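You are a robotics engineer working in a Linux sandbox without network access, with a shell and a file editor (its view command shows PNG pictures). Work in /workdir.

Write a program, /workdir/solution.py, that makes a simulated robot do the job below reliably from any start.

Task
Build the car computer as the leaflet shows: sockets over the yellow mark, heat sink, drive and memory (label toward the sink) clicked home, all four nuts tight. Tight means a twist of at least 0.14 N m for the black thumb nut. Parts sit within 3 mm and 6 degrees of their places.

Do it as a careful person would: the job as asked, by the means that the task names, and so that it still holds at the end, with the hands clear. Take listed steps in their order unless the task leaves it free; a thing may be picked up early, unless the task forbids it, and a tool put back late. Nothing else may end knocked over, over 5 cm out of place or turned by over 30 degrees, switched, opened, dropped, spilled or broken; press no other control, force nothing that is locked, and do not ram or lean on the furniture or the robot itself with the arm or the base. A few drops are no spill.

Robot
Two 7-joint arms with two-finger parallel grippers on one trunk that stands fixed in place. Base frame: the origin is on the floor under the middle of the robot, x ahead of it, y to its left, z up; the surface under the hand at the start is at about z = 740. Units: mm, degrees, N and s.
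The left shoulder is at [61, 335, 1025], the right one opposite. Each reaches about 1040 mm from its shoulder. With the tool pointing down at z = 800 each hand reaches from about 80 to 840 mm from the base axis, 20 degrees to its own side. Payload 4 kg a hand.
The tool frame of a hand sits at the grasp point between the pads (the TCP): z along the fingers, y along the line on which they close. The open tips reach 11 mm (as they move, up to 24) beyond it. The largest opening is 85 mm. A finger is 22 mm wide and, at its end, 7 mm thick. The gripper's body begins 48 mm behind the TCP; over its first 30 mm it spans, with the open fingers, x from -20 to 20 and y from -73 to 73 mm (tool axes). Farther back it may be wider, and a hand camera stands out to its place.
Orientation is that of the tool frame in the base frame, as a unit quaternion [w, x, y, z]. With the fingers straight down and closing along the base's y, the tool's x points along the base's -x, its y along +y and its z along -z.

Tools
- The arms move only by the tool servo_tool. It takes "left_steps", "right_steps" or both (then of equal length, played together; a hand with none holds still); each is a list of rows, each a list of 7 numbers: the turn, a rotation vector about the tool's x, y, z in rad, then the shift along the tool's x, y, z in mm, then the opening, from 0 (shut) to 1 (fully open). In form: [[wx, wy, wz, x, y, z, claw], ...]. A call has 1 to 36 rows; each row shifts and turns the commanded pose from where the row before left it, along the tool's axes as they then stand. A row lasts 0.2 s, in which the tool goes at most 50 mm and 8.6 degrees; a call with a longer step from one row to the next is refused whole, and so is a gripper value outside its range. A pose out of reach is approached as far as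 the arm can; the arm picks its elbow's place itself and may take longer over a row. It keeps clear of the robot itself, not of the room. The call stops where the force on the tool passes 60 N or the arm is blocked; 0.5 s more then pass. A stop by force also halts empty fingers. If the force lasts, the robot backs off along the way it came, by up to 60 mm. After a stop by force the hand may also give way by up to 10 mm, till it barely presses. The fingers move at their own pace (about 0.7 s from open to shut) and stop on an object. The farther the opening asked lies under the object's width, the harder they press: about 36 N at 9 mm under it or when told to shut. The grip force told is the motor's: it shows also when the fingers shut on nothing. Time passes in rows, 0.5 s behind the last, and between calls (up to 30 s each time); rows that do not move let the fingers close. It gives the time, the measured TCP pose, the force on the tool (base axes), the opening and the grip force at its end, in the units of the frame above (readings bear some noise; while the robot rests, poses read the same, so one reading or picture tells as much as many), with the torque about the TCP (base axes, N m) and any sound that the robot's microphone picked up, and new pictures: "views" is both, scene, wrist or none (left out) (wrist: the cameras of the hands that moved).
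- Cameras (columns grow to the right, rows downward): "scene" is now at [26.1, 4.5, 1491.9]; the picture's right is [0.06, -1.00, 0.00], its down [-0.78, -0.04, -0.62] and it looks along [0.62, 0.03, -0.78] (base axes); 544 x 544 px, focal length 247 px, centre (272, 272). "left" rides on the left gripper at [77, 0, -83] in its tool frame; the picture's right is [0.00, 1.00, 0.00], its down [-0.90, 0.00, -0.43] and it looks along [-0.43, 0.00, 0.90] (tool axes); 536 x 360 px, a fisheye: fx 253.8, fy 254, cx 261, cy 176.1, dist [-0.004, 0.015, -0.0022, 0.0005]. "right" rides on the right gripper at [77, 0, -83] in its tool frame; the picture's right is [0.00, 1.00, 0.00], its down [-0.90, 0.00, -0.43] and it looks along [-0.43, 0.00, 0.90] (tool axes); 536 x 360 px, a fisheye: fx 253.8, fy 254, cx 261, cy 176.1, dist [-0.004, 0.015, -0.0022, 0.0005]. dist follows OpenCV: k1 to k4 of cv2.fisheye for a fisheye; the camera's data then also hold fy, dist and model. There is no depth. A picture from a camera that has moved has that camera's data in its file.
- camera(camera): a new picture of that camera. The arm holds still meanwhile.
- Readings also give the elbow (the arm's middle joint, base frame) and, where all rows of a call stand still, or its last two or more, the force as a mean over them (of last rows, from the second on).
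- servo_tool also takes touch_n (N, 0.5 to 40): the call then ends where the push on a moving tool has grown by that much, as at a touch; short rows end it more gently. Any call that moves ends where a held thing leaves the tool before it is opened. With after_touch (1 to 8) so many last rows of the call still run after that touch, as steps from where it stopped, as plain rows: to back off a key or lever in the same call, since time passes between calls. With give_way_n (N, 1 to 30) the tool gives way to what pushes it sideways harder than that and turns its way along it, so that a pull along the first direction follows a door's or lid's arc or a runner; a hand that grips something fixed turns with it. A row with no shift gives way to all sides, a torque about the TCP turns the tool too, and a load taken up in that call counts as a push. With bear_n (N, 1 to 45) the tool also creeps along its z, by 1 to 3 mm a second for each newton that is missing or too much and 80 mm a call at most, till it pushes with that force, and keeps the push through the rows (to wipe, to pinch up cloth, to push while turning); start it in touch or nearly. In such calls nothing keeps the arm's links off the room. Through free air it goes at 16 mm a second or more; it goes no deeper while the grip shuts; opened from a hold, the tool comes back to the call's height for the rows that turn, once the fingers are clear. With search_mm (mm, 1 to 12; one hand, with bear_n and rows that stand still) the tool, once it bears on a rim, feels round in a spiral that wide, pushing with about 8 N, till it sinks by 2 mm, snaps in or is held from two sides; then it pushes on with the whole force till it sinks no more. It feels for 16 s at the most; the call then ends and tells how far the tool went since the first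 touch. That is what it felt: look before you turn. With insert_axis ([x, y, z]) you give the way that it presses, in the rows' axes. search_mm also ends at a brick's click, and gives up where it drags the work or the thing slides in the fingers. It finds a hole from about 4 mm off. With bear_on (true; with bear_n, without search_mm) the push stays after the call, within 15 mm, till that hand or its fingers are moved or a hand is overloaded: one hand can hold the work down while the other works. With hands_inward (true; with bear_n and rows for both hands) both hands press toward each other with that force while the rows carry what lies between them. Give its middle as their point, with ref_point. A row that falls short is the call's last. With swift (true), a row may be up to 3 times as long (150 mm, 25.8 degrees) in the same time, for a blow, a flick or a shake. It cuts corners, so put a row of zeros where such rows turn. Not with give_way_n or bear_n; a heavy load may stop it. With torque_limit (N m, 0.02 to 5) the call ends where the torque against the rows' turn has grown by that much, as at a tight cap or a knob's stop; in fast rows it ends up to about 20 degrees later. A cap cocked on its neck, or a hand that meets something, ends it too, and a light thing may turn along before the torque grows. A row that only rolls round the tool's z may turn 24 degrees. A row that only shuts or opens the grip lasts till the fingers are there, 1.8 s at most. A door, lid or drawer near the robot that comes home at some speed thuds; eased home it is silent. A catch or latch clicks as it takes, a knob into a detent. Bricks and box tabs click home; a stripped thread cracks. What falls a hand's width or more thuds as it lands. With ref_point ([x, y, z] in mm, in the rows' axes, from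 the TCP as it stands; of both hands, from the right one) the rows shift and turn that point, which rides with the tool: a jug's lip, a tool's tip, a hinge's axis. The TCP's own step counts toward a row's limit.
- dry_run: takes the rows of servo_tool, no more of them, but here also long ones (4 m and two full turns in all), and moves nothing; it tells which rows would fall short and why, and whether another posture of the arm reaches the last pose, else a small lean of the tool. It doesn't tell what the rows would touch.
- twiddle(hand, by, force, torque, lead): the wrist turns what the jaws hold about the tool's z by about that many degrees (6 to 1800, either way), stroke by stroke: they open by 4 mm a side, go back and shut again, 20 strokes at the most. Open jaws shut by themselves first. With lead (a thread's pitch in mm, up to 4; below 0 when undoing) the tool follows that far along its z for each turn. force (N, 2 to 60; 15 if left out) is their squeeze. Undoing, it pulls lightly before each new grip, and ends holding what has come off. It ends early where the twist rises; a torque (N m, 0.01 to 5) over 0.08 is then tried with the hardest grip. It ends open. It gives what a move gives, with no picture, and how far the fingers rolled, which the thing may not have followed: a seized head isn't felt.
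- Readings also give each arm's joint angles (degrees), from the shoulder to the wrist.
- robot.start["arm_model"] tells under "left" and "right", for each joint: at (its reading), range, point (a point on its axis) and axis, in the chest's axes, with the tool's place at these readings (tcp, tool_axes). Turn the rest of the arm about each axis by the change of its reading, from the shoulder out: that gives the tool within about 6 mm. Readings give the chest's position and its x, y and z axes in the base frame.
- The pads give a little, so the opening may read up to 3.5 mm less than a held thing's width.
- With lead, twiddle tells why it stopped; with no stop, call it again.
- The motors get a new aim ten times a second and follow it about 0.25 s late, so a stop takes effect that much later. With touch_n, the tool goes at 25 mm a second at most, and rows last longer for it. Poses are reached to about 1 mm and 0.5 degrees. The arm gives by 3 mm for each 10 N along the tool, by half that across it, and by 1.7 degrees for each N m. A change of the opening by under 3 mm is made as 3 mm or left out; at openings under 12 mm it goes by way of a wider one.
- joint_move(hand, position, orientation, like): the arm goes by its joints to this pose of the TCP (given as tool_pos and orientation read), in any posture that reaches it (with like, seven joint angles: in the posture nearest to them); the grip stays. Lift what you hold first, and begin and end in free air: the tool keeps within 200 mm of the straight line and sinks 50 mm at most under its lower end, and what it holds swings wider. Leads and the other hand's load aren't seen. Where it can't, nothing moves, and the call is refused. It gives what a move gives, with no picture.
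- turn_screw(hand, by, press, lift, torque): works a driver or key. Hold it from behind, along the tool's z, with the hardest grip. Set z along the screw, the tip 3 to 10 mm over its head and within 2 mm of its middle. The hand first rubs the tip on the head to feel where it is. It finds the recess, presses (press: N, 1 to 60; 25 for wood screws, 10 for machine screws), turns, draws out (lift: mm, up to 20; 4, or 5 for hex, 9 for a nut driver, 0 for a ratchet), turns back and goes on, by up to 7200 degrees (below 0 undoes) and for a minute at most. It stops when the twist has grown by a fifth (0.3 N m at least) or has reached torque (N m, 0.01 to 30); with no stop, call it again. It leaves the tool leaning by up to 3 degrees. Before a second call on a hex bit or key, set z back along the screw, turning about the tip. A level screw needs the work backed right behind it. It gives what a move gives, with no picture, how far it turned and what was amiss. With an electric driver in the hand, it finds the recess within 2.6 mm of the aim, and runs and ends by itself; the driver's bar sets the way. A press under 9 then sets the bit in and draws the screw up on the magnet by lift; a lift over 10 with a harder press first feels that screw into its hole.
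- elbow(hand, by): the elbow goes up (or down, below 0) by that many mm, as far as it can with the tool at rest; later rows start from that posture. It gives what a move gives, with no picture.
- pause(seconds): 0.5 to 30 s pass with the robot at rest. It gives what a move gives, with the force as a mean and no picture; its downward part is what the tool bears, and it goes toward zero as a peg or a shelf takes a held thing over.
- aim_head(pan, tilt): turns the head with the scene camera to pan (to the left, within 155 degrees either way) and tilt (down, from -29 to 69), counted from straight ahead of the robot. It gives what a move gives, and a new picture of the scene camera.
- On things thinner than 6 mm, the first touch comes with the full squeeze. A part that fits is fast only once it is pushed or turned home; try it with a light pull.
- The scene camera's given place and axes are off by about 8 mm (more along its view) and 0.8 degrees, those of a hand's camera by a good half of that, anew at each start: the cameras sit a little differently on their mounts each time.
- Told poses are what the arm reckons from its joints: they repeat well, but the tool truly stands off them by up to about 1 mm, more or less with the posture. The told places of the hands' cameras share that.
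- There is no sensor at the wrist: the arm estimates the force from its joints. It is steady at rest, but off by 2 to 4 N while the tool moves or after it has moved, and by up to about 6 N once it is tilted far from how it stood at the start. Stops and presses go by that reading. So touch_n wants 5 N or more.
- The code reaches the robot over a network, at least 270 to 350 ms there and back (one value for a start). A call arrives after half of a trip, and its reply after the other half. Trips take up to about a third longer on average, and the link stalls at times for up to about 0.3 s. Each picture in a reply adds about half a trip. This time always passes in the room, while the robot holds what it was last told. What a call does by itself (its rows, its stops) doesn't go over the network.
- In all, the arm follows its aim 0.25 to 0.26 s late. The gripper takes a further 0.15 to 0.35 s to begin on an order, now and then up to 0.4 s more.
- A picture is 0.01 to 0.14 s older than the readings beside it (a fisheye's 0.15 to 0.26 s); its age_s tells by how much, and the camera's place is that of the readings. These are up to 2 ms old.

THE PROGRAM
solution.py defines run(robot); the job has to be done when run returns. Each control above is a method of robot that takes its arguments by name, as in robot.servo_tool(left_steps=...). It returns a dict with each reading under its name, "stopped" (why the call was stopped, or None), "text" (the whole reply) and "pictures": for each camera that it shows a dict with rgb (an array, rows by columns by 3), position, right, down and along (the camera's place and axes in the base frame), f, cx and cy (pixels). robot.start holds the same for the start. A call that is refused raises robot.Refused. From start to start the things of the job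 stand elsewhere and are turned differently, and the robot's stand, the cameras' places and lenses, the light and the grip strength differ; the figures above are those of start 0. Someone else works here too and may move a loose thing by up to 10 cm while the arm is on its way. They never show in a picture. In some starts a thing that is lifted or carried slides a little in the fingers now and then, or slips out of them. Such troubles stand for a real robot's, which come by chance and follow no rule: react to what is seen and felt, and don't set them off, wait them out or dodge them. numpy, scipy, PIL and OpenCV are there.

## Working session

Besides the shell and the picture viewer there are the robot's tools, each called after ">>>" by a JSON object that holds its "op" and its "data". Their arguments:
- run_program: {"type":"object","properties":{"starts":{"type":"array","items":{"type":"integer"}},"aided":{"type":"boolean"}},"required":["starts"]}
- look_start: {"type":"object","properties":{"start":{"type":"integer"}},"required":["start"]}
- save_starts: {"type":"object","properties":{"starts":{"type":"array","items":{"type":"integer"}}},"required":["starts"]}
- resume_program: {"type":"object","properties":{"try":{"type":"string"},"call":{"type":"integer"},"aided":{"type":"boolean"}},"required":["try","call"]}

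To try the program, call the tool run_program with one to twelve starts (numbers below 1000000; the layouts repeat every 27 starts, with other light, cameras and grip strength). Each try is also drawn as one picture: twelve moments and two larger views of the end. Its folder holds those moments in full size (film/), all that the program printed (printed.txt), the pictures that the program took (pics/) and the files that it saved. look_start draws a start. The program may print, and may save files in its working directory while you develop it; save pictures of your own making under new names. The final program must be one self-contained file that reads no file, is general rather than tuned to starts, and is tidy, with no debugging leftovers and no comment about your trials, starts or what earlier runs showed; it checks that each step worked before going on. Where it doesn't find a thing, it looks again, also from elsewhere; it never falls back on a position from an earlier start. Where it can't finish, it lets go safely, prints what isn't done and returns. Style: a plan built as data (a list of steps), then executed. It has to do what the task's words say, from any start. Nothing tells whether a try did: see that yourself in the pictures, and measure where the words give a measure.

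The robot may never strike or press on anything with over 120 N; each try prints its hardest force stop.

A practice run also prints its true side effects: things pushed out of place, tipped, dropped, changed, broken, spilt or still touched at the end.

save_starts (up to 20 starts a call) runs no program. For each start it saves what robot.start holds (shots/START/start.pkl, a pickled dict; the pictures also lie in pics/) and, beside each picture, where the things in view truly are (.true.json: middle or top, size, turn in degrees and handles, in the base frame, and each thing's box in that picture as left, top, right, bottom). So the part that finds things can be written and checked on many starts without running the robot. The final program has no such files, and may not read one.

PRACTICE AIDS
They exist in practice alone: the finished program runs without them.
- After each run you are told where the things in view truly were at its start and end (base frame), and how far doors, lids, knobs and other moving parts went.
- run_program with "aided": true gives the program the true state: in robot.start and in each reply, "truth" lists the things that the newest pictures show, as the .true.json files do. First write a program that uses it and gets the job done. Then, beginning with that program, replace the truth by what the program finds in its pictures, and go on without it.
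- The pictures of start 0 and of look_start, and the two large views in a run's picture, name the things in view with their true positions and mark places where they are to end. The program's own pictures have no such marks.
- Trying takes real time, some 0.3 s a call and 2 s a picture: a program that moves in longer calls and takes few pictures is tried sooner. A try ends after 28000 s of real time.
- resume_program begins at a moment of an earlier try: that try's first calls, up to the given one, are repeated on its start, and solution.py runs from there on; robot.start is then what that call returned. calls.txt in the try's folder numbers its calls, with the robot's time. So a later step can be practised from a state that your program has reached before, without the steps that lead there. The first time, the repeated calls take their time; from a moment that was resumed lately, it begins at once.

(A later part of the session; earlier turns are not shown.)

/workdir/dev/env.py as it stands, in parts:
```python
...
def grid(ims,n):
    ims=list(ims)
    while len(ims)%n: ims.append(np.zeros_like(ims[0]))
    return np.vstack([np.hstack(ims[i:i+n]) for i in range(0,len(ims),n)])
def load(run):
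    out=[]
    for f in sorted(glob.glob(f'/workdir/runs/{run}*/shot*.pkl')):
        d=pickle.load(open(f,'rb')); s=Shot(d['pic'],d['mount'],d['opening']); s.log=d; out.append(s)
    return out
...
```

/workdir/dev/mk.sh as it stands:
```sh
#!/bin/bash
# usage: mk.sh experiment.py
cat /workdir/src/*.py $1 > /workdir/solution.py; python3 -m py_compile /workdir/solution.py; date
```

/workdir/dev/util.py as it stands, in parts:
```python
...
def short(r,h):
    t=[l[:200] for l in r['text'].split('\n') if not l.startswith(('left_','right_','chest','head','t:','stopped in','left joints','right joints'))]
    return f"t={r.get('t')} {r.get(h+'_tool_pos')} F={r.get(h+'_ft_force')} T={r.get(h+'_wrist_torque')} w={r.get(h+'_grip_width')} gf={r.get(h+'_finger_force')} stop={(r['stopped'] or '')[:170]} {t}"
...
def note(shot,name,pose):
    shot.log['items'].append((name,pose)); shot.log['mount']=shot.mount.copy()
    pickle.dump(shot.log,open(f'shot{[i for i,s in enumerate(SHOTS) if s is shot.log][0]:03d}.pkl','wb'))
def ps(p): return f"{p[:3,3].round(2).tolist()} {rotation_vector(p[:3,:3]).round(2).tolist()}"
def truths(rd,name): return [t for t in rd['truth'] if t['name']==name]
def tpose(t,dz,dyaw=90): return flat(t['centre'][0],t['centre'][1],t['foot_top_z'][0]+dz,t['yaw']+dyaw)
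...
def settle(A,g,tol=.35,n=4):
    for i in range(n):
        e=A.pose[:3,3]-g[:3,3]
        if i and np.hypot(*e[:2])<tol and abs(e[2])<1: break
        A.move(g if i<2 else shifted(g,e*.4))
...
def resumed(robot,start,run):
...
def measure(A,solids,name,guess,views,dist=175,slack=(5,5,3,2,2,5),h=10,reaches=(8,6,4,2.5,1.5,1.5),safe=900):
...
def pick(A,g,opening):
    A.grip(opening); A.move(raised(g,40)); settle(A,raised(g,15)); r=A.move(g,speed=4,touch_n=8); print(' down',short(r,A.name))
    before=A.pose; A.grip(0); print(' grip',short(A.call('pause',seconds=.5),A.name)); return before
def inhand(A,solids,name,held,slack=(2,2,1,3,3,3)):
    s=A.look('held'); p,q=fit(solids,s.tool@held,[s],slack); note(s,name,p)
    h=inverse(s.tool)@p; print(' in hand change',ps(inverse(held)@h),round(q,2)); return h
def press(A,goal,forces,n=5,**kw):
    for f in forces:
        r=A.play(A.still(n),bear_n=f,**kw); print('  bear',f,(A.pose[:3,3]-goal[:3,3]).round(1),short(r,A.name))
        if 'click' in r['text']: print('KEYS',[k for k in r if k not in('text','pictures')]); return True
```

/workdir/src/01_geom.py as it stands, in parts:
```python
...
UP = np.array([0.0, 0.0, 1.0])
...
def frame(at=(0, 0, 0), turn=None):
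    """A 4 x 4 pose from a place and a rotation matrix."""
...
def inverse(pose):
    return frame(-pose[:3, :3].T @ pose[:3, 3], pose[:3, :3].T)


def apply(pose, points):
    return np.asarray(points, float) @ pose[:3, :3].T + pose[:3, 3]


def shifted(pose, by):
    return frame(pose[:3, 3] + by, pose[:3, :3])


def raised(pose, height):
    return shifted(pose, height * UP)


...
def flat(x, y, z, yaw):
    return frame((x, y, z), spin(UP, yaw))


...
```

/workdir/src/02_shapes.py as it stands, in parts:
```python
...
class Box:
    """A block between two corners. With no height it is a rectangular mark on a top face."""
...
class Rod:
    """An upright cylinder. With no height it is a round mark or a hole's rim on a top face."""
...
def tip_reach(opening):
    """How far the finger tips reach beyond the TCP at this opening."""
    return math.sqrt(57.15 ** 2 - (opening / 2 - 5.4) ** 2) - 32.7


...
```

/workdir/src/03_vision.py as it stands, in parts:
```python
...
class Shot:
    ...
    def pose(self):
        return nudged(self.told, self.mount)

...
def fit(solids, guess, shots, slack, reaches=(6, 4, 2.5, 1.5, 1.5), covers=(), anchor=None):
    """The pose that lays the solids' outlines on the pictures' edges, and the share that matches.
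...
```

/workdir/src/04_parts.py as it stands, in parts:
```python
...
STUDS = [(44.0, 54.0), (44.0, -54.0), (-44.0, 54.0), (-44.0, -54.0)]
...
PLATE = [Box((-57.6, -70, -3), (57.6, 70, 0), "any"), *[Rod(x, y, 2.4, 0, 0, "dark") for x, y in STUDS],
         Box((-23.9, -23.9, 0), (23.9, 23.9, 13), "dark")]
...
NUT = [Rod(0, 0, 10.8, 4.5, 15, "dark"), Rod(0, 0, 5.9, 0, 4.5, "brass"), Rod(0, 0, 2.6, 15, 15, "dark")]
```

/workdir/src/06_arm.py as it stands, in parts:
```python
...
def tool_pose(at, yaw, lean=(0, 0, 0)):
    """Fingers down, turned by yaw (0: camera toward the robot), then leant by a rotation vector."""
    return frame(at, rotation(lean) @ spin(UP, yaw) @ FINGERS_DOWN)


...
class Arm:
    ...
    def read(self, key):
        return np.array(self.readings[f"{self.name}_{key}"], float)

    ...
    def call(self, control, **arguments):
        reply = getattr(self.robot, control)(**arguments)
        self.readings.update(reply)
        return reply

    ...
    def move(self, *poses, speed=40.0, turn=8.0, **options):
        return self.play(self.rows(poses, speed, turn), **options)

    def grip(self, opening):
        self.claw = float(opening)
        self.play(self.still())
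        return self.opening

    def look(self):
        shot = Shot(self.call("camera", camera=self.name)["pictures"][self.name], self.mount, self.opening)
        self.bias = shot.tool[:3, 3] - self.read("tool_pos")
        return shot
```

```bash
cd /workdir; cut -c1-420 runs/009_start7/printed.txt | sed 's/the commanded pose now lies on the row.s line, as far along as the tool got//; s/the force on the tool changed by as much as was asked/TOUCH/' | head -70
```

```text
  bear 15 [ 0.2 -0.4 -0.6] t=117.2 [588.7, 37.2, 803.7] F=[-4.9, 2.6, 14.4] T=[0.28, 0.24, 0.3] w=40.0 gf=38.8 stop= []
  bear 25 [ 0.4  0.  -1.8] t=119.0 [588.9, 37.6, 802.5] F=[-8.7, 5.9, 23.4] T=[0.14, 0.2, 0.26] w=40.0 gf=38.9 stop= ['heard: snap']
  bear 35 [ 1.3 -0.2 -4.6] t=120.9 [589.8, 37.4, 799.7] F=[-11.3, 8.2, 33.4] T=[0.17, 0.13, 0.17] w=40.0 gf=38.8 stop= []
  bear 45 [ 1.6 -0.3 -5. ] t=122.7 [590.1, 37.3, 799.3] F=[-14.9, 10.2, 43.9] T=[0.32, 0.35, 0.21] w=40.0 gf=38.6 stop= []
 pull t=125.3 [589.8, 37.8, 799.4] F=[-0.2, 0.9, -0.4] T=[0.18, -0.15, 0.12] w=40.0 gf=38.9 stop= []
measured DRIVE [508.11, 267.92, 752.68] [0.04, 0.3, 0.4] 0.78
 down t=142.9 [508.1, 267.1, 796.8] F=[-1.3, -0.6, -1.5] T=[0.17, -0.22, 0.08] w=21.7 gf=0.0 stop= []
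 grip t=145.9 [508.3, 267.2, 797.0] F=[-1.1, -0.6, -1.3] T=[0.17, -0.21, 0.08] w=8.1 gf=39.0 stop= []
 lift t=148.3 [508.6, 267.1, 836.3] F=[0.0, 1.4, -2.2] T=[-0.13, -0.04, 0.13] w=8.1 gf=38.0 stop= []
 in hand change [0.09, -0.18, 0.18] [-0.65, -0.16, -0.05] 0.56
 in hand change [-0.43, -0.19, 0.26] [-0.71, 1.12, 0.7] 0.44
 touch [0.31956165 0.02508422 1.44689929] t=160.1 [589.1, -11.3, 816.4] F=[-0.8, 0.4, 5.6] T=[0.25, 0.25, 0.26] w=8.1 gf=39.0 stop= []
  bear 15 [ 0.7 -0.5  1.2] t=161.9 [589.5, -11.8, 816.2] F=[-3.8, 2.9, 16.7] T=[0.29, 0.35, 0.25] w=8.1 gf=39.0 stop= []
  bear 25 [ 0.7 -0.5  1.1] t=163.8 [589.5, -11.8, 816.1] F=[-5.9, 4.5, 24.8] T=[0.29, 0.32, 0.21] w=8.1 gf=39.0 stop= []
  bear 35 [ 0.4 -0.2  0. ] t=165.6 [589.2, -11.5, 815.0] F=[-10.8, 7.8, 35.3] T=[0.31, 0.46, 0.25] w=8.1 gf=39.2 stop= ['heard: snap']
  bear 45 [ 0.5 -0.3  0. ] t=167.5 [589.3, -11.6, 815.0] F=[-13.0, 10.2, 44.8] T=[0.35, 0.49, 0.24] w=8.1 gf=38.2 stop= []
  bear 35 [-1.9  0.2 -0.2] t=184.5 [586.9, -11.1, 814.8] F=[-6.7, -4.6, 7.2] T=[0.14, 0.46, 0.23] w=8.1 gf=39.0 stop= ['the left tool went since the first touch: [-2.6, 0.7, -0.2]']
 pull t=187.3 [588.4, -9.7, 815.7] F=[-2.6, -4.3, -3.0] T=[-0.25, 0.38, 0.1] w=8.1 gf=39.2 stop= []
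measured DRIVE [588.71, -10.96, 771.79] [-1.12, 0.78, -0.58] 0.85
measured CARD [568.74, 267.99, 752.25] [0.14, -0.29, -0.19] 0.86
 down t=210.0 [568.5, 266.1, 792.5] F=[0.9, -0.9, -0.6] T=[0.2, -0.14, 0.24] w=16.1 gf=0.0 stop= []
 grip t=213.0 [568.5, 266.1, 792.7] F=[1.0, -0.8, -0.5] T=[0.19, -0.15, 0.23] w=3.1 gf=33.7 stop= []
 lift t=215.5 [569.0, 267.4, 832.7] F=[0.4, -0.3, -2.7] T=[0.1, -0.05, 0.16] w=3.1 gf=34.5 stop= []
 in hand change [-1.11, 0.16, 0.15] [-0.82, 2.32, 1.59] 0.8
 in hand change [-1.57, 0.02, 0.07] [0.35, 2.45, 2.41] 0.7
 touch [-0.56804575 -0.83992662  5.63138022] t=226.7 [628.3, 20.1, 815.0] F=[-0.9, 1.2, -1.7] T=[-0.07, -0.08, 0.15] w=3.1 gf=33.9 stop=stopped in row 9 (left hand): TOUCH;  []
  bear 15 [ 0.2 -0.6  3.8] t=228.6 [629.1, 20.3, 813.2] F=[-6.9, 3.0, 14.5] T=[0.16, 0.04, 0.07] w=3.7 gf=33.8 stop= []
  bear 25 [ 0.2 -0.7  1.4] t=230.4 [629.1, 20.2, 810.8] F=[-9.7, 5.1, 25.4] T=[0.26, 0.15, 0.17] w=3.7 gf=34.5 stop= ['heard: snap']
  bear 35 [ 0.4 -0.8  1.4] t=232.3 [629.3, 20.1, 810.8] F=[-13.5, 7.3, 35.0] T=[0.33, 0.26, 0.17] w=3.7 gf=34.5 stop= []
  bear 45 [ 0.6 -1.2  0.7] t=234.1 [629.5, 19.7, 810.1] F=[-18.1, 9.8, 44.4] T=[0.17, 0.3, 0.16] w=3.7 gf=34.4 stop= []
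  bear 35 [-3.2  1.2  0.5] t=251.2 [625.7, 22.1, 809.9] F=[-0.9, -1.2, 7.0] T=[0.05, 0.04, 0.06] w=3.1 gf=34.0 stop= ['the left tool went since the first touch: [-3.8, 2.4, -0.1]']
 pull t=254.0 [625.4, 22.7, 810.7] F=[2.3, -3.5, -3.1] T=[-0.19, -0.12, -0.07] w=3.1 gf=34.1 stop= []
measured CARD [630.88, 24.67, 770.89] [1.69, -8.41, 1.57] 0.7
  view (np.float64(0.829541318432706), np.float64(0.4918950996899924)) 86.35970595997799 [ 24.1  51.4 -22.5  57.3  17.6  74.4  -9.7]
  view (np.float64(1.4268152394854752), np.float64(0.2946036756099898)) 131.17765545245766 [ 13.4  49.4 -39.5  70.1  33.9  63.4  55.2]
  view (np.float64(0.5419666140100303), np.float64(0.5131560146396619)) 238.62423444706434 [  3.2  42.6 -47.4  96.3  56.8  37.1  91.7]
  view (np.float64(1.0058784444741034), np.float64(0.6400611610329531)) 154.5683621833332 [ -4.5  52.  -44.3  76.2  14.3  52.8  41.7]
  view (np.float64(1.1696345863502962), np.float64(0.3590885289667192)) 154.5683621833332 [ 52.9  43.4   6.5  78.2  22.6  53.6 -67.4]
  view (np.float64(0.5798850602790601), np.float64(0.4231182222673196)) 131.17765545245754 [ 35.8  43.2   1.3  71.2  -1.   57.7 -75.1]
  view (np.float64(1.098085817950007), np.float64(0.39645012269881913)) 238.62423444706434 [  45.    33.4   15.    97.8  -18.4   25.3 -120.4]
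calibrated right [ 0.23  1.14  1.98  0.15  0.11 -0.11] [587.68, 22.37, 768.76] [0.05, -0.12, 1.06] 0.608595041322314
[587.68, 22.37, 768.76] [0.05, -0.12, 1.06]
measured SPACER [424.23, -41.45, 739.61] [0.25, -0.15, -0.0] 0.97
 down t=311.6 [424.9, -41.6, 791.8] F=[1.2, -1.0, 1.4] T=[0.19, 0.3, -0.09] w=23.9 gf=0.1 stop= []
 grip t=314.4 [425.0, -41.5, 792.1] F=[1.3, -1.0, 1.6] T=[0.18, 0.33, -0.09] w=11.2 gf=38.5 stop= []
 in hand change [-0.13, 0.09, 0.29] [0.55, 0.85, -0.01] 0.84
 in hand change [0.41, 0.11, 0.27] [-0.07, -0.55, -0.0] 0.98
 onto stud [ 0.52595169 -0.14992594 44.55931291] t=324.8 [631.9, 76.8, 865.9] F=[1.5, -1.0, 0.7] T=[-0.02, 0.12, 0.12] w=11.2 gf=38.9 stop= []
 down [ 0.22595169 -0.24992594 41.65931291] t=326.3 [631.6, 76.7, 863.0] F=[1.0, -1.9, 2.7] T=[0.23, 0.22, -0.04] w=11.2 gf=38.8 stop=stopped in row 4 (right hand): TOUCH;  []
measured SPACER [564.89, -294.41, 739.48] [0.4, -0.19, 0.0] 0.97
 down t=344.1 [565.0, -293.3, 790.2] F=[0.7, -0.4, 1.2] T=[0.19, 0.21, -0.07] w=25.1 gf=0.1 stop= []
 grip t=347.0 [564.9, -293.4, 790.1] F=[0.7, -0.4, 1.2] T=[0.18, 0.19, -0.07] w=12.1 gf=38.9 stop= []
 in hand change [0.6, -0.08, 1.26] [0.07, 0.02, 0.0] 1.0
 in hand change [-0.16, 0.09, 0.2] [-0.15, 0.24, 0.0] 1.0
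 onto stud [-0.31719693  0.33684563 57.846812  ] t=358.7 [632.4, -29.8, 875.7] F=[0.2, -0.4, 0.1] T=[0.02, 0.14, -0.05] w=12.1 gf=38.5 stop=stopped in row 6 (right hand): TOUCH;  []
  bear 8 [ 0.9 -0.1  1.6] t=365.5 [633.6, -30.2, 819.5] F=[0.4, 0.1, 2.4] T=[0.06, 0.17, 0.02] w=12.1 gf=39.1 stop=stopped in row 5 (right hand): it sank and bears again, or is held from two sides; the commanded pose is now the measured one ['the right tool went since the first touch: [0.9, 0.3, -41.3]']
 down [ 0.68280307 -0.06315437  1.646812  ] t=366.7 [633.4, -30.2, 819.5] F=[1.0, 0.3, 7.6] T=[-0.06, 0.35, 0.06] w=12.1 gf=38.3 stop= []
measured SPACER [442.18, -159.36, 740.65] [0.1, 0.23, 0.0] 0.93
 down t=383.8 [442.3, -159.2, 792.5] F=[0.4, -0.5, 1.0] T=[0.16, 0.18, 0.07] w=24.8 gf=0.2 stop= []
 grip t=386.7 [442.5, -159.3, 793.0] F=[0.4, -0.6, 1.2] T=[0.15, 0.13, 0.08] w=12.1 gf=39.3 stop= []
 in hand change [0.14, 0.01, 0.65] [0.1, 0.22, -0.0] 0.98
 in hand change [0.05, 0.07, -0.05] [0.03, -0.06, 0.0] 1.0
 onto stud [ 0.476954    0.18348622 43.89476383] t=400.4 [543.6, 75.3, 864.2] F=[2.2, -1.8, -0.5] T=[0.14, 0.21, -0.05] w=12.1 gf=38.9 stop= []
 down [ 0.376954    0.58348622 43.49476383] t=401.9 [543.5, 75.7, 863.8] F=[1.0, -1.6, 0.2] T=[0.14, 0.22, -0.02] w=12.1 gf=38.7 stop=stopped in row 3 (right hand): TOUCH;  []
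measured SPACER [414.37, -69.05, 740.83] [0.15, -0.05, -0.0] 0.96
 down t=420.2 [414.8, -68.8, 792.7] F=[0.6, -0.3, 1.4] T=[0.11, 0.1, 0.02] w=24.8 gf=0.0 stop= []
 grip t=422.9 [414.7, -68.9, 792.5] F=[0.6, -0.3, 1.3] T=[0.06, 0.1, 0.01] w=11.2 gf=38.2 stop= []
 in hand change [0.12, 0.03, 0.36] [-0.08, 0.48, 0.0] 0.93
 in hand change [0.06, 0.09, 0.12] [-0.04, -0.1, 0.0] 1.0
 onto stud [ 0.63359847 -0.86010648 44.69033725] t=432.7 [545.7, -32.9, 864.2] F=[1.7, -1.5, 1.5] T=[0.21, 0.38, -0.04] w=11.2 gf=38.8 stop= []
```

```bash
cd /workdir; sed -i "s/if 'click' in r\['text'\]/if 'snap' in r['text']/" dev/util.py; cat > dev/e5.py <<'E'
def run(robot):
    L,R=resumed(robot,7,['008','009']); R.claw=22.
    import json
    T={'truth':json.load(open('/workdir/shots/7/pics/000_scene.true.json'))['things']}
    base=flat(587.7,22.4,757.2,1.06)
    TOPS=[Box((-68,-80,-6),(68,80,0),'dark')]+[Rod(x,y,5.9,11.6,56.6,'brass') for x,y in STUDS]+[Rod(x,y,2.3,56.6,68,'any') for x,y in STUDS]
    globals()['TOPS']=TOPS
    R.grip(60)
    base=measure(R,TOPS,'TOPS',base,[200,260,140],dist=200,h=40,slack=(2,2,1,.3,.3,2),reaches=(4,2.5,1.5,1.5))
    p=measure(R,PLATE,'PLATE',tpose(truths(T,'top plate with fan')[0],2),[180,240],dist=185)
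    g=p@tool_pose((0,0,tip_reach(48)+2),180); pick(R,g,62); held=inverse(R.pose)@p
    R.move(raised(g,40),speed=10); held=inhand(R,PLATE,'PLATE',held)
    seat=base@frame((0,0,59.6)); R.move(raised(g,110),raised(seat@inverse(held),35),speed=25); held=inhand(R,PLATE,'PLATE',held)
    goal=seat@inverse(held); settle(R,raised(goal,15)); R.look('hover')
    r=R.move(raised(goal,-3),speed=2,touch_n=8); print(' onto studs',R.pose[:3,3]-goal[:3,3],short(r,'right'))
    if R.pose[2,3]-goal[2,3]>3: press(R,goal,(8,),search_mm=3)
    press(R,goal,(8,))
    R.grip(62); R.move(raised(goal,80),speed=20)
    top=measure(R,PLATE,'PLATE',seat,[200,260],dist=185); print('plate on base',ps(inverse(base)@top))
    nuts=truths(T,'black thumb nut')
    for k,(t,(x,y)) in enumerate(zip(nuts[:2],STUDS[::-1])):
        p=measure(R,NUT,'NUT',flat(*t['centre'][:2],t['foot_top_z'][0]-.5,0),[200,260],h=8,dist=165,slack=(5,5,3,1,1,1))
        yaw=210
        g=tool_pose(p[:3,3]+(tip_reach(22)+5)*UP,yaw); pick(R,g,36); held=inverse(R.pose)@p; held[1,3]=0
        R.move(raised(g,60),speed=15); held=inhand(R,NUT,'NUT',held,(2,.3,1,2,3,3))
        seat=top@frame((x,y,0)); goal=tool_pose((0,0,0),yaw); goal=shifted(goal,seat[:3,3]-apply(goal,held[:3,3]))
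        R.move(raised(g,130),raised(goal,60),raised(goal,20),speed=25); inhand(R,NUT,'NUT',held,(2,.3,1,2,3,3))
        settle(R,raised(goal,13))
        r=R.move(raised(goal,2),speed=1.5,touch_n=7); print(' onto stud',R.pose[:3,3]-goal[:3,3],short(r,'right'))
        press(R,goal,(5,))
        for i in range(6):
            r=R.call('twiddle',hand='right',by=360 if i==0 else 1080,lead=(0.8,1.25)[k],torque=0.2); print('  twiddle',(R.pose[:3,3]-goal[:3,3]).round(1),short(r,'right'),r['stopped'],R.read('joint angles'))
            R.claw=R.opening
            s=R.look('nut'); pn,q=fit(NUT,frame(apply(R.pose,held[:3,3])),[s],(.5,.5,3,1,1,1)); note(s,'NUT',pn); print('   nut at',(pn[:3,3]-seat[:3,3]).round(2),round(q,2),[t['foot_top_z'] for t in s.log['truth'] if 'nut' in t['name']])
            if r['stopped']: break
        R.grip(34); R.move(raised(R.pose,60))
E
dev/mk.sh "dev/util.py dev/e5.py"
```

```text
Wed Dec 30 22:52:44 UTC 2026
```

>>> {"op": "resume_program", "data": {"try": "009_start7", "call": 177, "aided": true}}

```text
start 7: the program ran to its end; ended at 836 s after 102 calls; force stops 0; side effects: none; picture: runs/010_start7/film.png
truly, at the start (base frame, mm): computer base plate middle [588.0, 22.0, 789.0], turned -90.0 degrees; main board middle [672.0, 222.0, 771.0], turned -90.0 degrees; top plate with fan middle [673.0, -178.0, 771.0], turned -90.0 degrees; brass spacer middle [424.0, -41.0, 762.0], turned 156.0 degrees; brass spacer middle [565.0, -294.0, 762.0], turned -180.0 degrees; brass spacer middle [442.0, -159.0, 762.0], turned -49.0 degrees; brass spacer middle [414.0, -69.0, 762.0], turned -66.0 degrees; blue heat sink middle [426.0, 186.0, 753.0], turned 130.0 degrees; blue memory card middle [568.0, 267.0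, 768.0], turned -90.0 degrees; red flash drive middle [508.0, 267.0, 771.0], turned -90.0 degrees; black thumb nut middle [451.0, -108.0, 747.0], turned -170.0 degrees; black thumb nut middle [440.0, -6.0, 747.0], turned -93.0 degrees; black thumb nut middle [454.0, -240.0, 747.0], turned 107.0 degrees; black thumb nut middle [543.0, -246.0, 759.0], turned -113.0 degrees; grey work board middle [608.0, 22.0, 753.0], turned -90.0 degrees; green work shorts middle [582.0, 481.0, 773.0], its own corners (two of the hem, then the upper outer ends) [[572.0, 435.0, 741.0], [701.0, 444.0, 741.0], [700.0, 548.0, 745.0], [552.0, 574.0, 742.0]], the middle of its top edge [658.0, 501.0, 741.0], 18% lying open
truly, at the end (base frame, mm): computer base plate middle [589.0, 22.0, 789.0], turned -89.0 degrees; main board middle [588.0, 23.0, 777.0], turned -89.0 degrees; top plate with fan middle [588.0, 22.0, 817.0], turned -89.0 degrees; brass spacer middle [632.0, 77.0, 792.0], turned 171.0 degrees; brass spacer middle [565.0, -294.0, 762.0], turned -180.0 degrees; brass spacer middle [442.0, -159.0, 762.0], turned -49.0 degrees; brass spacer middle [414.0, -69.0, 762.0], turned -66.0 degrees; blue heat sink middle [588.0, 39.0, 785.0], turned 91.0 degrees; blue memory card middle [628.0, 23.0, 787.0], turned -89.0 degrees; red flash drive middle [589.0, -10.0, 789.0], turned -89.0 degrees; black thumb nut middle [545.0, -32.0, 825.0], turned -169.0 degrees; black thumb nut middle [544.0, 76.0, 825.0], turned -90.0 degrees; black thumb nut middle [454.0, -240.0, 747.0], turned 107.0 degrees; black thumb nut middle [544.0, -246.0, 759.0], turned -113.0 degrees; grey work board middle [609.0, 22.0, 753.0], turned -90.0 degrees; green work shorts middle [582.0, 481.0, 773.0],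 its own corners (two of the hem, then the upper outer ends) [[572.0, 435.0, 741.0], [701.0, 444.0, 741.0], [700.0, 548.0, 745.0], [552.0, 574.0, 742.0]], the middle of its top edge [658.0, 501.0, 741.0], 18% lying open
d: 862.0', 'strokes: 7', 'stopped: the twist at the wrist rose to the torque asked for'] the twist at the wrist rose to the torque asked for [  44.9   47.1   25.    75.6  -19.7   61.8 -115.3]
   nut at [-0.27  0.83 11.8 ] 0.9 [[817.0, 832.0], [740.0, 755.0], [740.0, 755.0], [752.0, 767.0]]
measured NUT [439.93, -6.41, 739.52] [-0.36, 0.59, -0.0] 0.94
 down t=627.4 [440.4, -6.8, 768.8] F=[0.1, -0.6, 1.5] T=[0.12, 0.13, -0.03] w=36.3 gf=0.1 stop= []
 grip t=630.4 [440.4, -6.4, 769.0] F=[-0.5, -0.9, 1.5] T=[0.17, 0.06, -0.02] w=22.0 gf=38.4 stop= []
 in hand change [0.42, -0.21, -0.24] [1.73, -2.73, 0.03] 0.71
 in hand change [-0.05, -0.03, -0.21] [-0.07, -0.31, 0.0] 0.56
 onto stud [-0.45089725 -0.60118515 14.6498506 ] t=642.3 [543.6, 75.3, 851.3] F=[-2.4, -2.5, 1.9] T=[0.21, 0.03, -0.03] w=22.0 gf=38.9 stop=stopped in row 4 (right hand): the force on the tool changed by as much as was asked; the commanded pose now lies on the row's line, as far along as the tool got []
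  bear 5 [-0.5 -0.6 14.6] t=644.1 [543.6, 75.3, 851.3] F=[-3.4, -3.4, 6.1] T=[0.14, 0.09, -0.03] w=22.0 gf=38.7 stop= []
  twiddle [ 0.4 -0.8 14.4] t=676.5 [544.5, 75.1, 851.1] F=[0.4, -0.2, 0.8] T=[0.05, 0.05, -0.15] w=32.9 gf=0.1 stop= ['fingers rolled: 360.0', 'strokes: 4'] None [ 37.2  53.8  -6.1  57.6   5.3  68.7 -12.8]
   nut at [ 0.07 -0.25 14.37] 0.66 [[817.0, 832.0], [821.0, 836.0], [740.0, 755.0], [752.0, 767.0]]
  twiddle [ 0.4 -0.1 13.3] t=739.1 [544.2, 75.4, 849.6] F=[0.4, 0.3, 0.5] T=[0.08, 0.07, -0.04] w=32.9 gf=0.0 stop= ['fingers rolled: 890.0', 'strokes: 6'] None [  52.5   55.7   31.2   58.7  -27.3   72.  -164.8]
   nut at [-0.33  0.68 12.6 ] 0.85 [[817.0, 832.0], [819.0, 834.0], [740.0, 755.0], [752.0, 767.0]]
  twiddle [ 0.9  0.6 11.8] t=811.0 [544.6, 75.9, 848.3] F=[0.2, 0.5, 0.2] T=[0.03, 0.03, -0.01] w=32.9 gf=0.0 stop= ['fingers rolled: 900.0', 'strokes: 6'] None [  53.1   55.6   31.8   59.4  -27.4   71.2 -164.8]
   nut at [ 0.09  0.71 10.6 ] 0.84 [[817.0, 832.0], [817.0, 832.0], [740.0, 755.0], [752.0, 767.0]]
  twiddle [ 1.3  0.5 12.2] t=832.6 [544.9, 76.0, 848.3] F=[1.0, -1.6, -0.4] T=[0.36, 0.08, -0.03] w=32.9 gf=0.0 stop=the twist at the wrist rose to the torque asked for ['fingers rolled: 2.0', 'strokes: 2', 'stopped: the twist at the wrist rose to the torque asked for'] the twist at the wrist rose to the torque asked for [ 37.2  54.1  -6.1  57.6   5.3  68.5 -11.8]
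   nut at [ 0.55  0.28 11.25] 0.6 [[817.0, 832.0], [817.0, 832.0], [740.0, 755.0], [752.0, 767.0]]
```

```bash
cd /workdir; cat > dev/pr.sh <<'E'
#!/bin/bash
cat /workdir/runs/$1*/printed.txt | sed 's/the commanded pose now lies on the row.s line, as far along as the tool got//; s/the force on the tool changed by as much as was asked/TOUCH/' | cut -c1-${2:-400}
E
chmod +x dev/pr.sh; dev/pr.sh 010 | head -32; head -3 runs/009_start7/calls.txt; tail -2 runs/009_start7/calls.txt
```

```text
measured TOPS [588.35, 21.74, 757.29] [0.24, -0.45, 1.06] 0.44
measured PLATE [674.16, -178.11, 765.3] [-0.16, 0.03, 0.12] 0.79
 down t=370.4 [674.6, -177.9, 789.3] F=[0.1, -0.9, -0.4] T=[0.22, 0.05, -0.11] w=63.2 gf=0.0 stop= []
 grip t=373.6 [674.6, -178.3, 789.3] F=[-0.8, -1.4, 0.3] T=[0.2, 0.05, 0.0] w=49.9 gf=38.9 stop= []
 in hand change [-0.73, -0.57, 0.39] [-0.55, -0.21, 0.76] 0.7
 in hand change [-0.11, 0.15, 0.05] [0.56, -0.3, -0.61] 0.7
 onto studs [0.1230228  0.05489864 1.32548383] t=387.1 [589.6, 22.1, 841.3] F=[-1.3, -2.0, 4.4] T=[0.37, 0.1, -0.12] w=49.9 gf=38.5 stop= []
  bear 8 [0.1 0.1 1.2] t=389.0 [589.6, 22.1, 841.2] F=[-2.1, -3.0, 6.1] T=[0.4, 0.09, -0.11] w=49.9 gf=38.6 stop= []
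measured PLATE [588.38, 21.83, 811.99] [1.24, -8.14, 0.83] 0.72
plate on base [0.47, 0.31, 54.7] [0.93, -7.7, -0.22]
measured NUT [450.74, -108.34, 739.92] [-0.46, 0.85, -0.0] 0.94
 down t=414.3 [450.8, -107.2, 775.1] F=[0.5, -0.3, 1.3] T=[0.02, 0.08, 0.02] w=36.3 gf=0.1 stop=stopped in row 4 (right hand): TOUCH;  []
 grip t=417.3 [451.2, -106.9, 776.2] F=[1.3, -0.9, 3.5] T=[0.15, 0.19, -0.12] w=21.7 gf=39.3 stop= []
 in hand change [-0.09, -0.23, -0.54] [2.19, -2.1, 0.05] 0.85
 in hand change [0.24, -0.05, -0.05] [0.02, -1.24, -0.0] 0.8
 onto stud [ 2.04676283  1.20770071 10.07128572] t=429.9 [549.8, -30.6, 852.3] F=[-2.0, -1.2, -0.1] T=[0.12, 0.16, -0.03] w=21.1 gf=38.3 stop=stopped in row 9 (right hand): TOUCH;  []
  bear 5 [ 2.   1.3 10. ] t=431.8 [549.8, -30.5, 852.2] F=[-2.8, -3.2, 4.8] T=[0.08, 0.25, -0.01] w=21.1 gf=38.9 stop= []
  twiddle [-1.6 -0.7  9.3] t=454.0 [546.2, -32.5, 851.5] F=[-0.4, 0.0, 0.7] T=[0.12, -0.01, -0.03] w=32.5 gf=0.0 stop= ['fingers rolled: 360.0', 'strokes: 3'] None [  49.4   48.    34.3   76.8  -27.7   63.  -161.9]
   nut at [ 1.27  0.83 15.23] 0.94 [[821.0, 836.0], [740.0, 755.0], [740.0, 755.0], [752.0, 767.0]]
  twiddle [-0.3 -0.5  8. ] t=526.4 [545.8, -32.7, 849.6] F=[0.8, -0.8, 0.6] T=[0.19, 0.16, -0.03] w=32.5 gf=0.1 stop= ['fingers rolled: 910.0', 'strokes: 6'] None [  52.    50.    39.9   75.9  -31.8   65.7 -169.9]
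   nut at [ 1.600e-01 -1.000e-02  1.218e+01] 0.39 [[819.0, 834.0], [740.0, 755.0], [740.0, 755.0], [752.0, 767.0]]
  twiddle [-0.3 -0.1  6.9] t=607.0 [546.1, -32.2, 848.4] F=[0.9, -0.7, 0.2] T=[0.14, 0.24, -0.04] w=32.5 gf=0.1 stop=the twist at the wrist rose to the torque asked for ['fingers rolled: 862.0', 'strokes: 7', 'stopped: the twist at the wrist rose to the torque asked for'] the twist at the wrist rose to the torque asked for [  44.9   47.1   25.    75.6  -19.7   61.8 -115.3]
   nut at [-0.27  0.83 11.8 ] 0.9 [[817.0, 832.0], [740.0, 755.0], [740.0, 755.0], [752.0, 767.0]]
measured NUT [439.93, -6.41, 739.52] [-0.36, 0.59, -0.0] 0.94
 down t=627.4 [440.4, -6.8, 768.8] F=[0.1, -0.6, 1.5] T=[0.12, 0.13, -0.03] w=36.3 gf=0.1 stop= []
 grip t=630.4 [440.4, -6.4, 769.0] F=[-0.5, -0.9, 1.5] T=[0.17, 0.06, -0.02] w=22.0 gf=38.4 stop= []
 in hand change [0.42, -0.21, -0.24] [1.73, -2.73, 0.03] 0.71
 in hand change [-0.05, -0.03, -0.21] [-0.07, -0.31, 0.0] 0.56
 onto stud [-0.45089725 -0.60118515 14.6498506 ] t=642.3 [543.6, 75.3, 851.3] F=[-2.4, -2.5, 1.9] T=[0.21, 0.03, -0.03] w=22.0 gf=38.9 stop=stopped in row 4 (right hand): TOUCH;  []
  bear 5 [-0.5 -0.6 14.6] t=644.1 [543.6, 75.3, 851.3] F=[-3.4, -3.4, 6.1] T=[0.14, 0.09, -0.03] w=22.0 gf=38.7 stop= []
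  twiddle [ 0.4 -0.8 14.4] t=676.5 [544.5, 75.1, 851.1] F=[0.4, -0.2, 0.8] T=[0.05, 0.05, -0.15] w=32.9 gf=0.1 stop= ['fingers rolled: 360.0', 'strokes: 4'] None [ 37.2  53.8  -6.1  57.6   5.3  68.7 -12.8]
   nut at [ 0.07 -0.25 14.37] 0.66 [[817.0, 832.0], [821.0, 836.0], [740.0, 755.0], [752.0, 767.0]]
1 4.7 s servo_tool
2 9.4 s servo_tool
3 11.0 s servo_tool
238 439.2 s servo_tool
239 439.5 s camera
```

View /workdir/runs/010_start7/film.png

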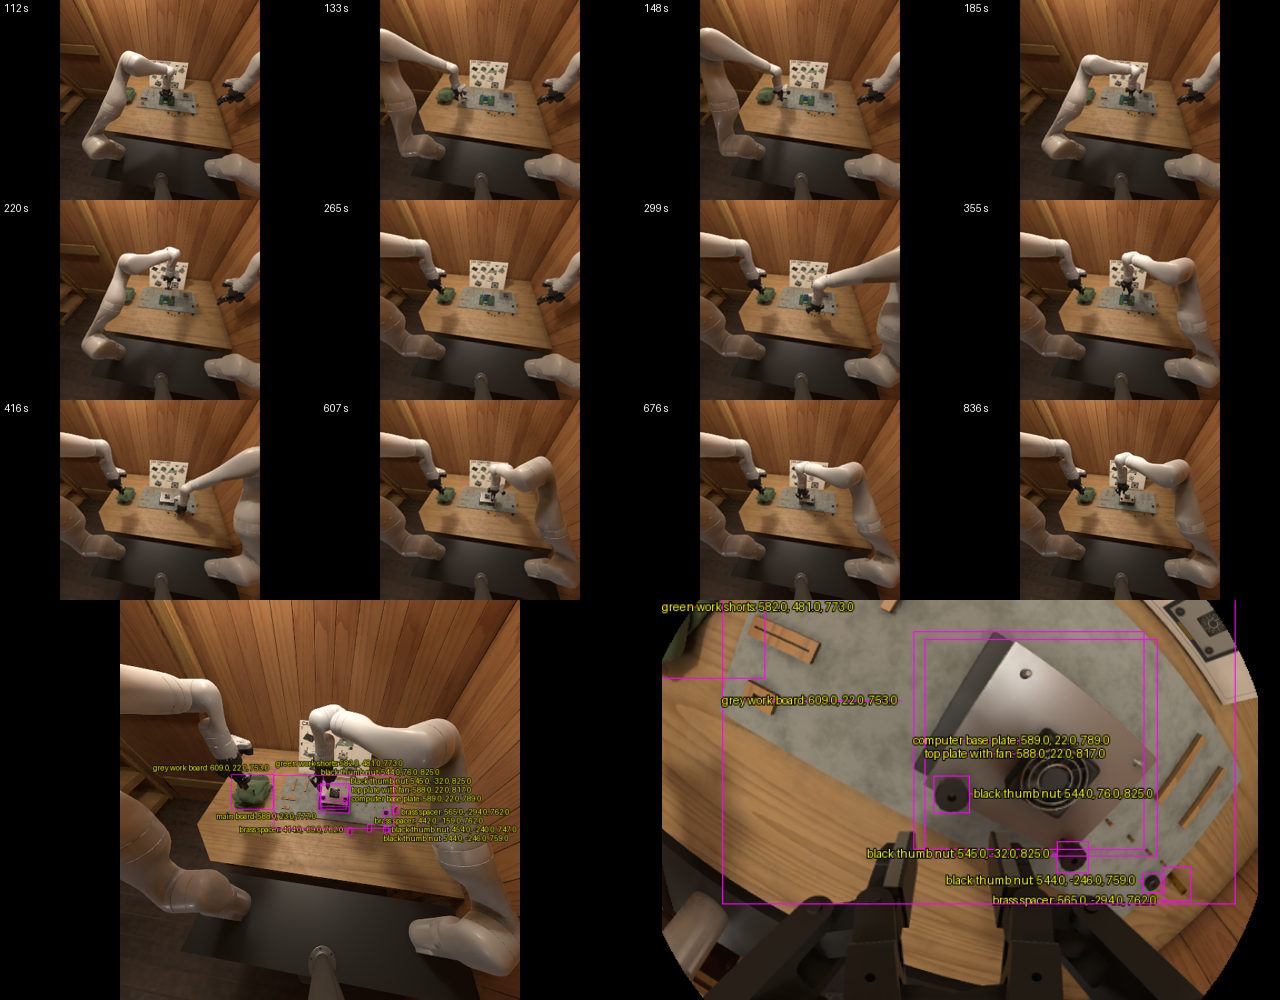

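```bash
cd /workdir; cat > dev/t.py <<'E'
exec(open('/workdir/dev/env.py').read())
V=pickle.load(open('runs/006_start3/views.pkl','rb'))
for i,v in enumerate(V): print(i,v['hand'],v['tag'],v['pos'])
V1=pickle.load(open('runs/005_start1/views.pkl','rb'))
for i,v in enumerate(V1): print(i,v['hand'],v['tag'],v['pos'])
cv2.imwrite('v/a.png',grid([np.asarray(v['pic']['rgb'])[:,:,::-1] for v in V[:9]],3))
E
python3 dev/t.py; cat tab.py
```

```text
import json,pickle,glob,os
for s in range(7,27):
    T={}
    for c in ['scene','left','right']:
        for t in json.load(open(f'shots/{s}/pics/000_{c}.true.json'))['things']:
            k=(t['name'],tuple(t.get('centre',t.get('top',[0,0,0]))))
            if k not in T: T[k]=t
    st=pickle.load(open(f'shots/{s}/start.pkl','rb'))
    print('== ',s)
    o=[]
    for t in T.values():
        if 'foot_top_z' not in t: o.append(str(t)); continue
        n=t['name'].split()[-1] if 'plate' not in t['name'] and 'board' not in t['name'] else t['name'][:4]
        o.append(f"{n} {t['centre'][0]:.0f},{t['centre'][1]:.0f},{t['foot_top_z'][0]:.0f} {t['yaw']:.0f}"+(f" T{t['tilt']}" if t['tilt'] else ''))
    print('  ','; '.join(o))Traceback (most recent call last):
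  File "/workdir/dev/t.py", line 3, in <module>
    for i,v in enumerate(V): print(i,v['hand'],v['tag'],v['pos'])
                                     ~^^^^^^^^
TypeError: tuple indices must be integers or slices, not str
```

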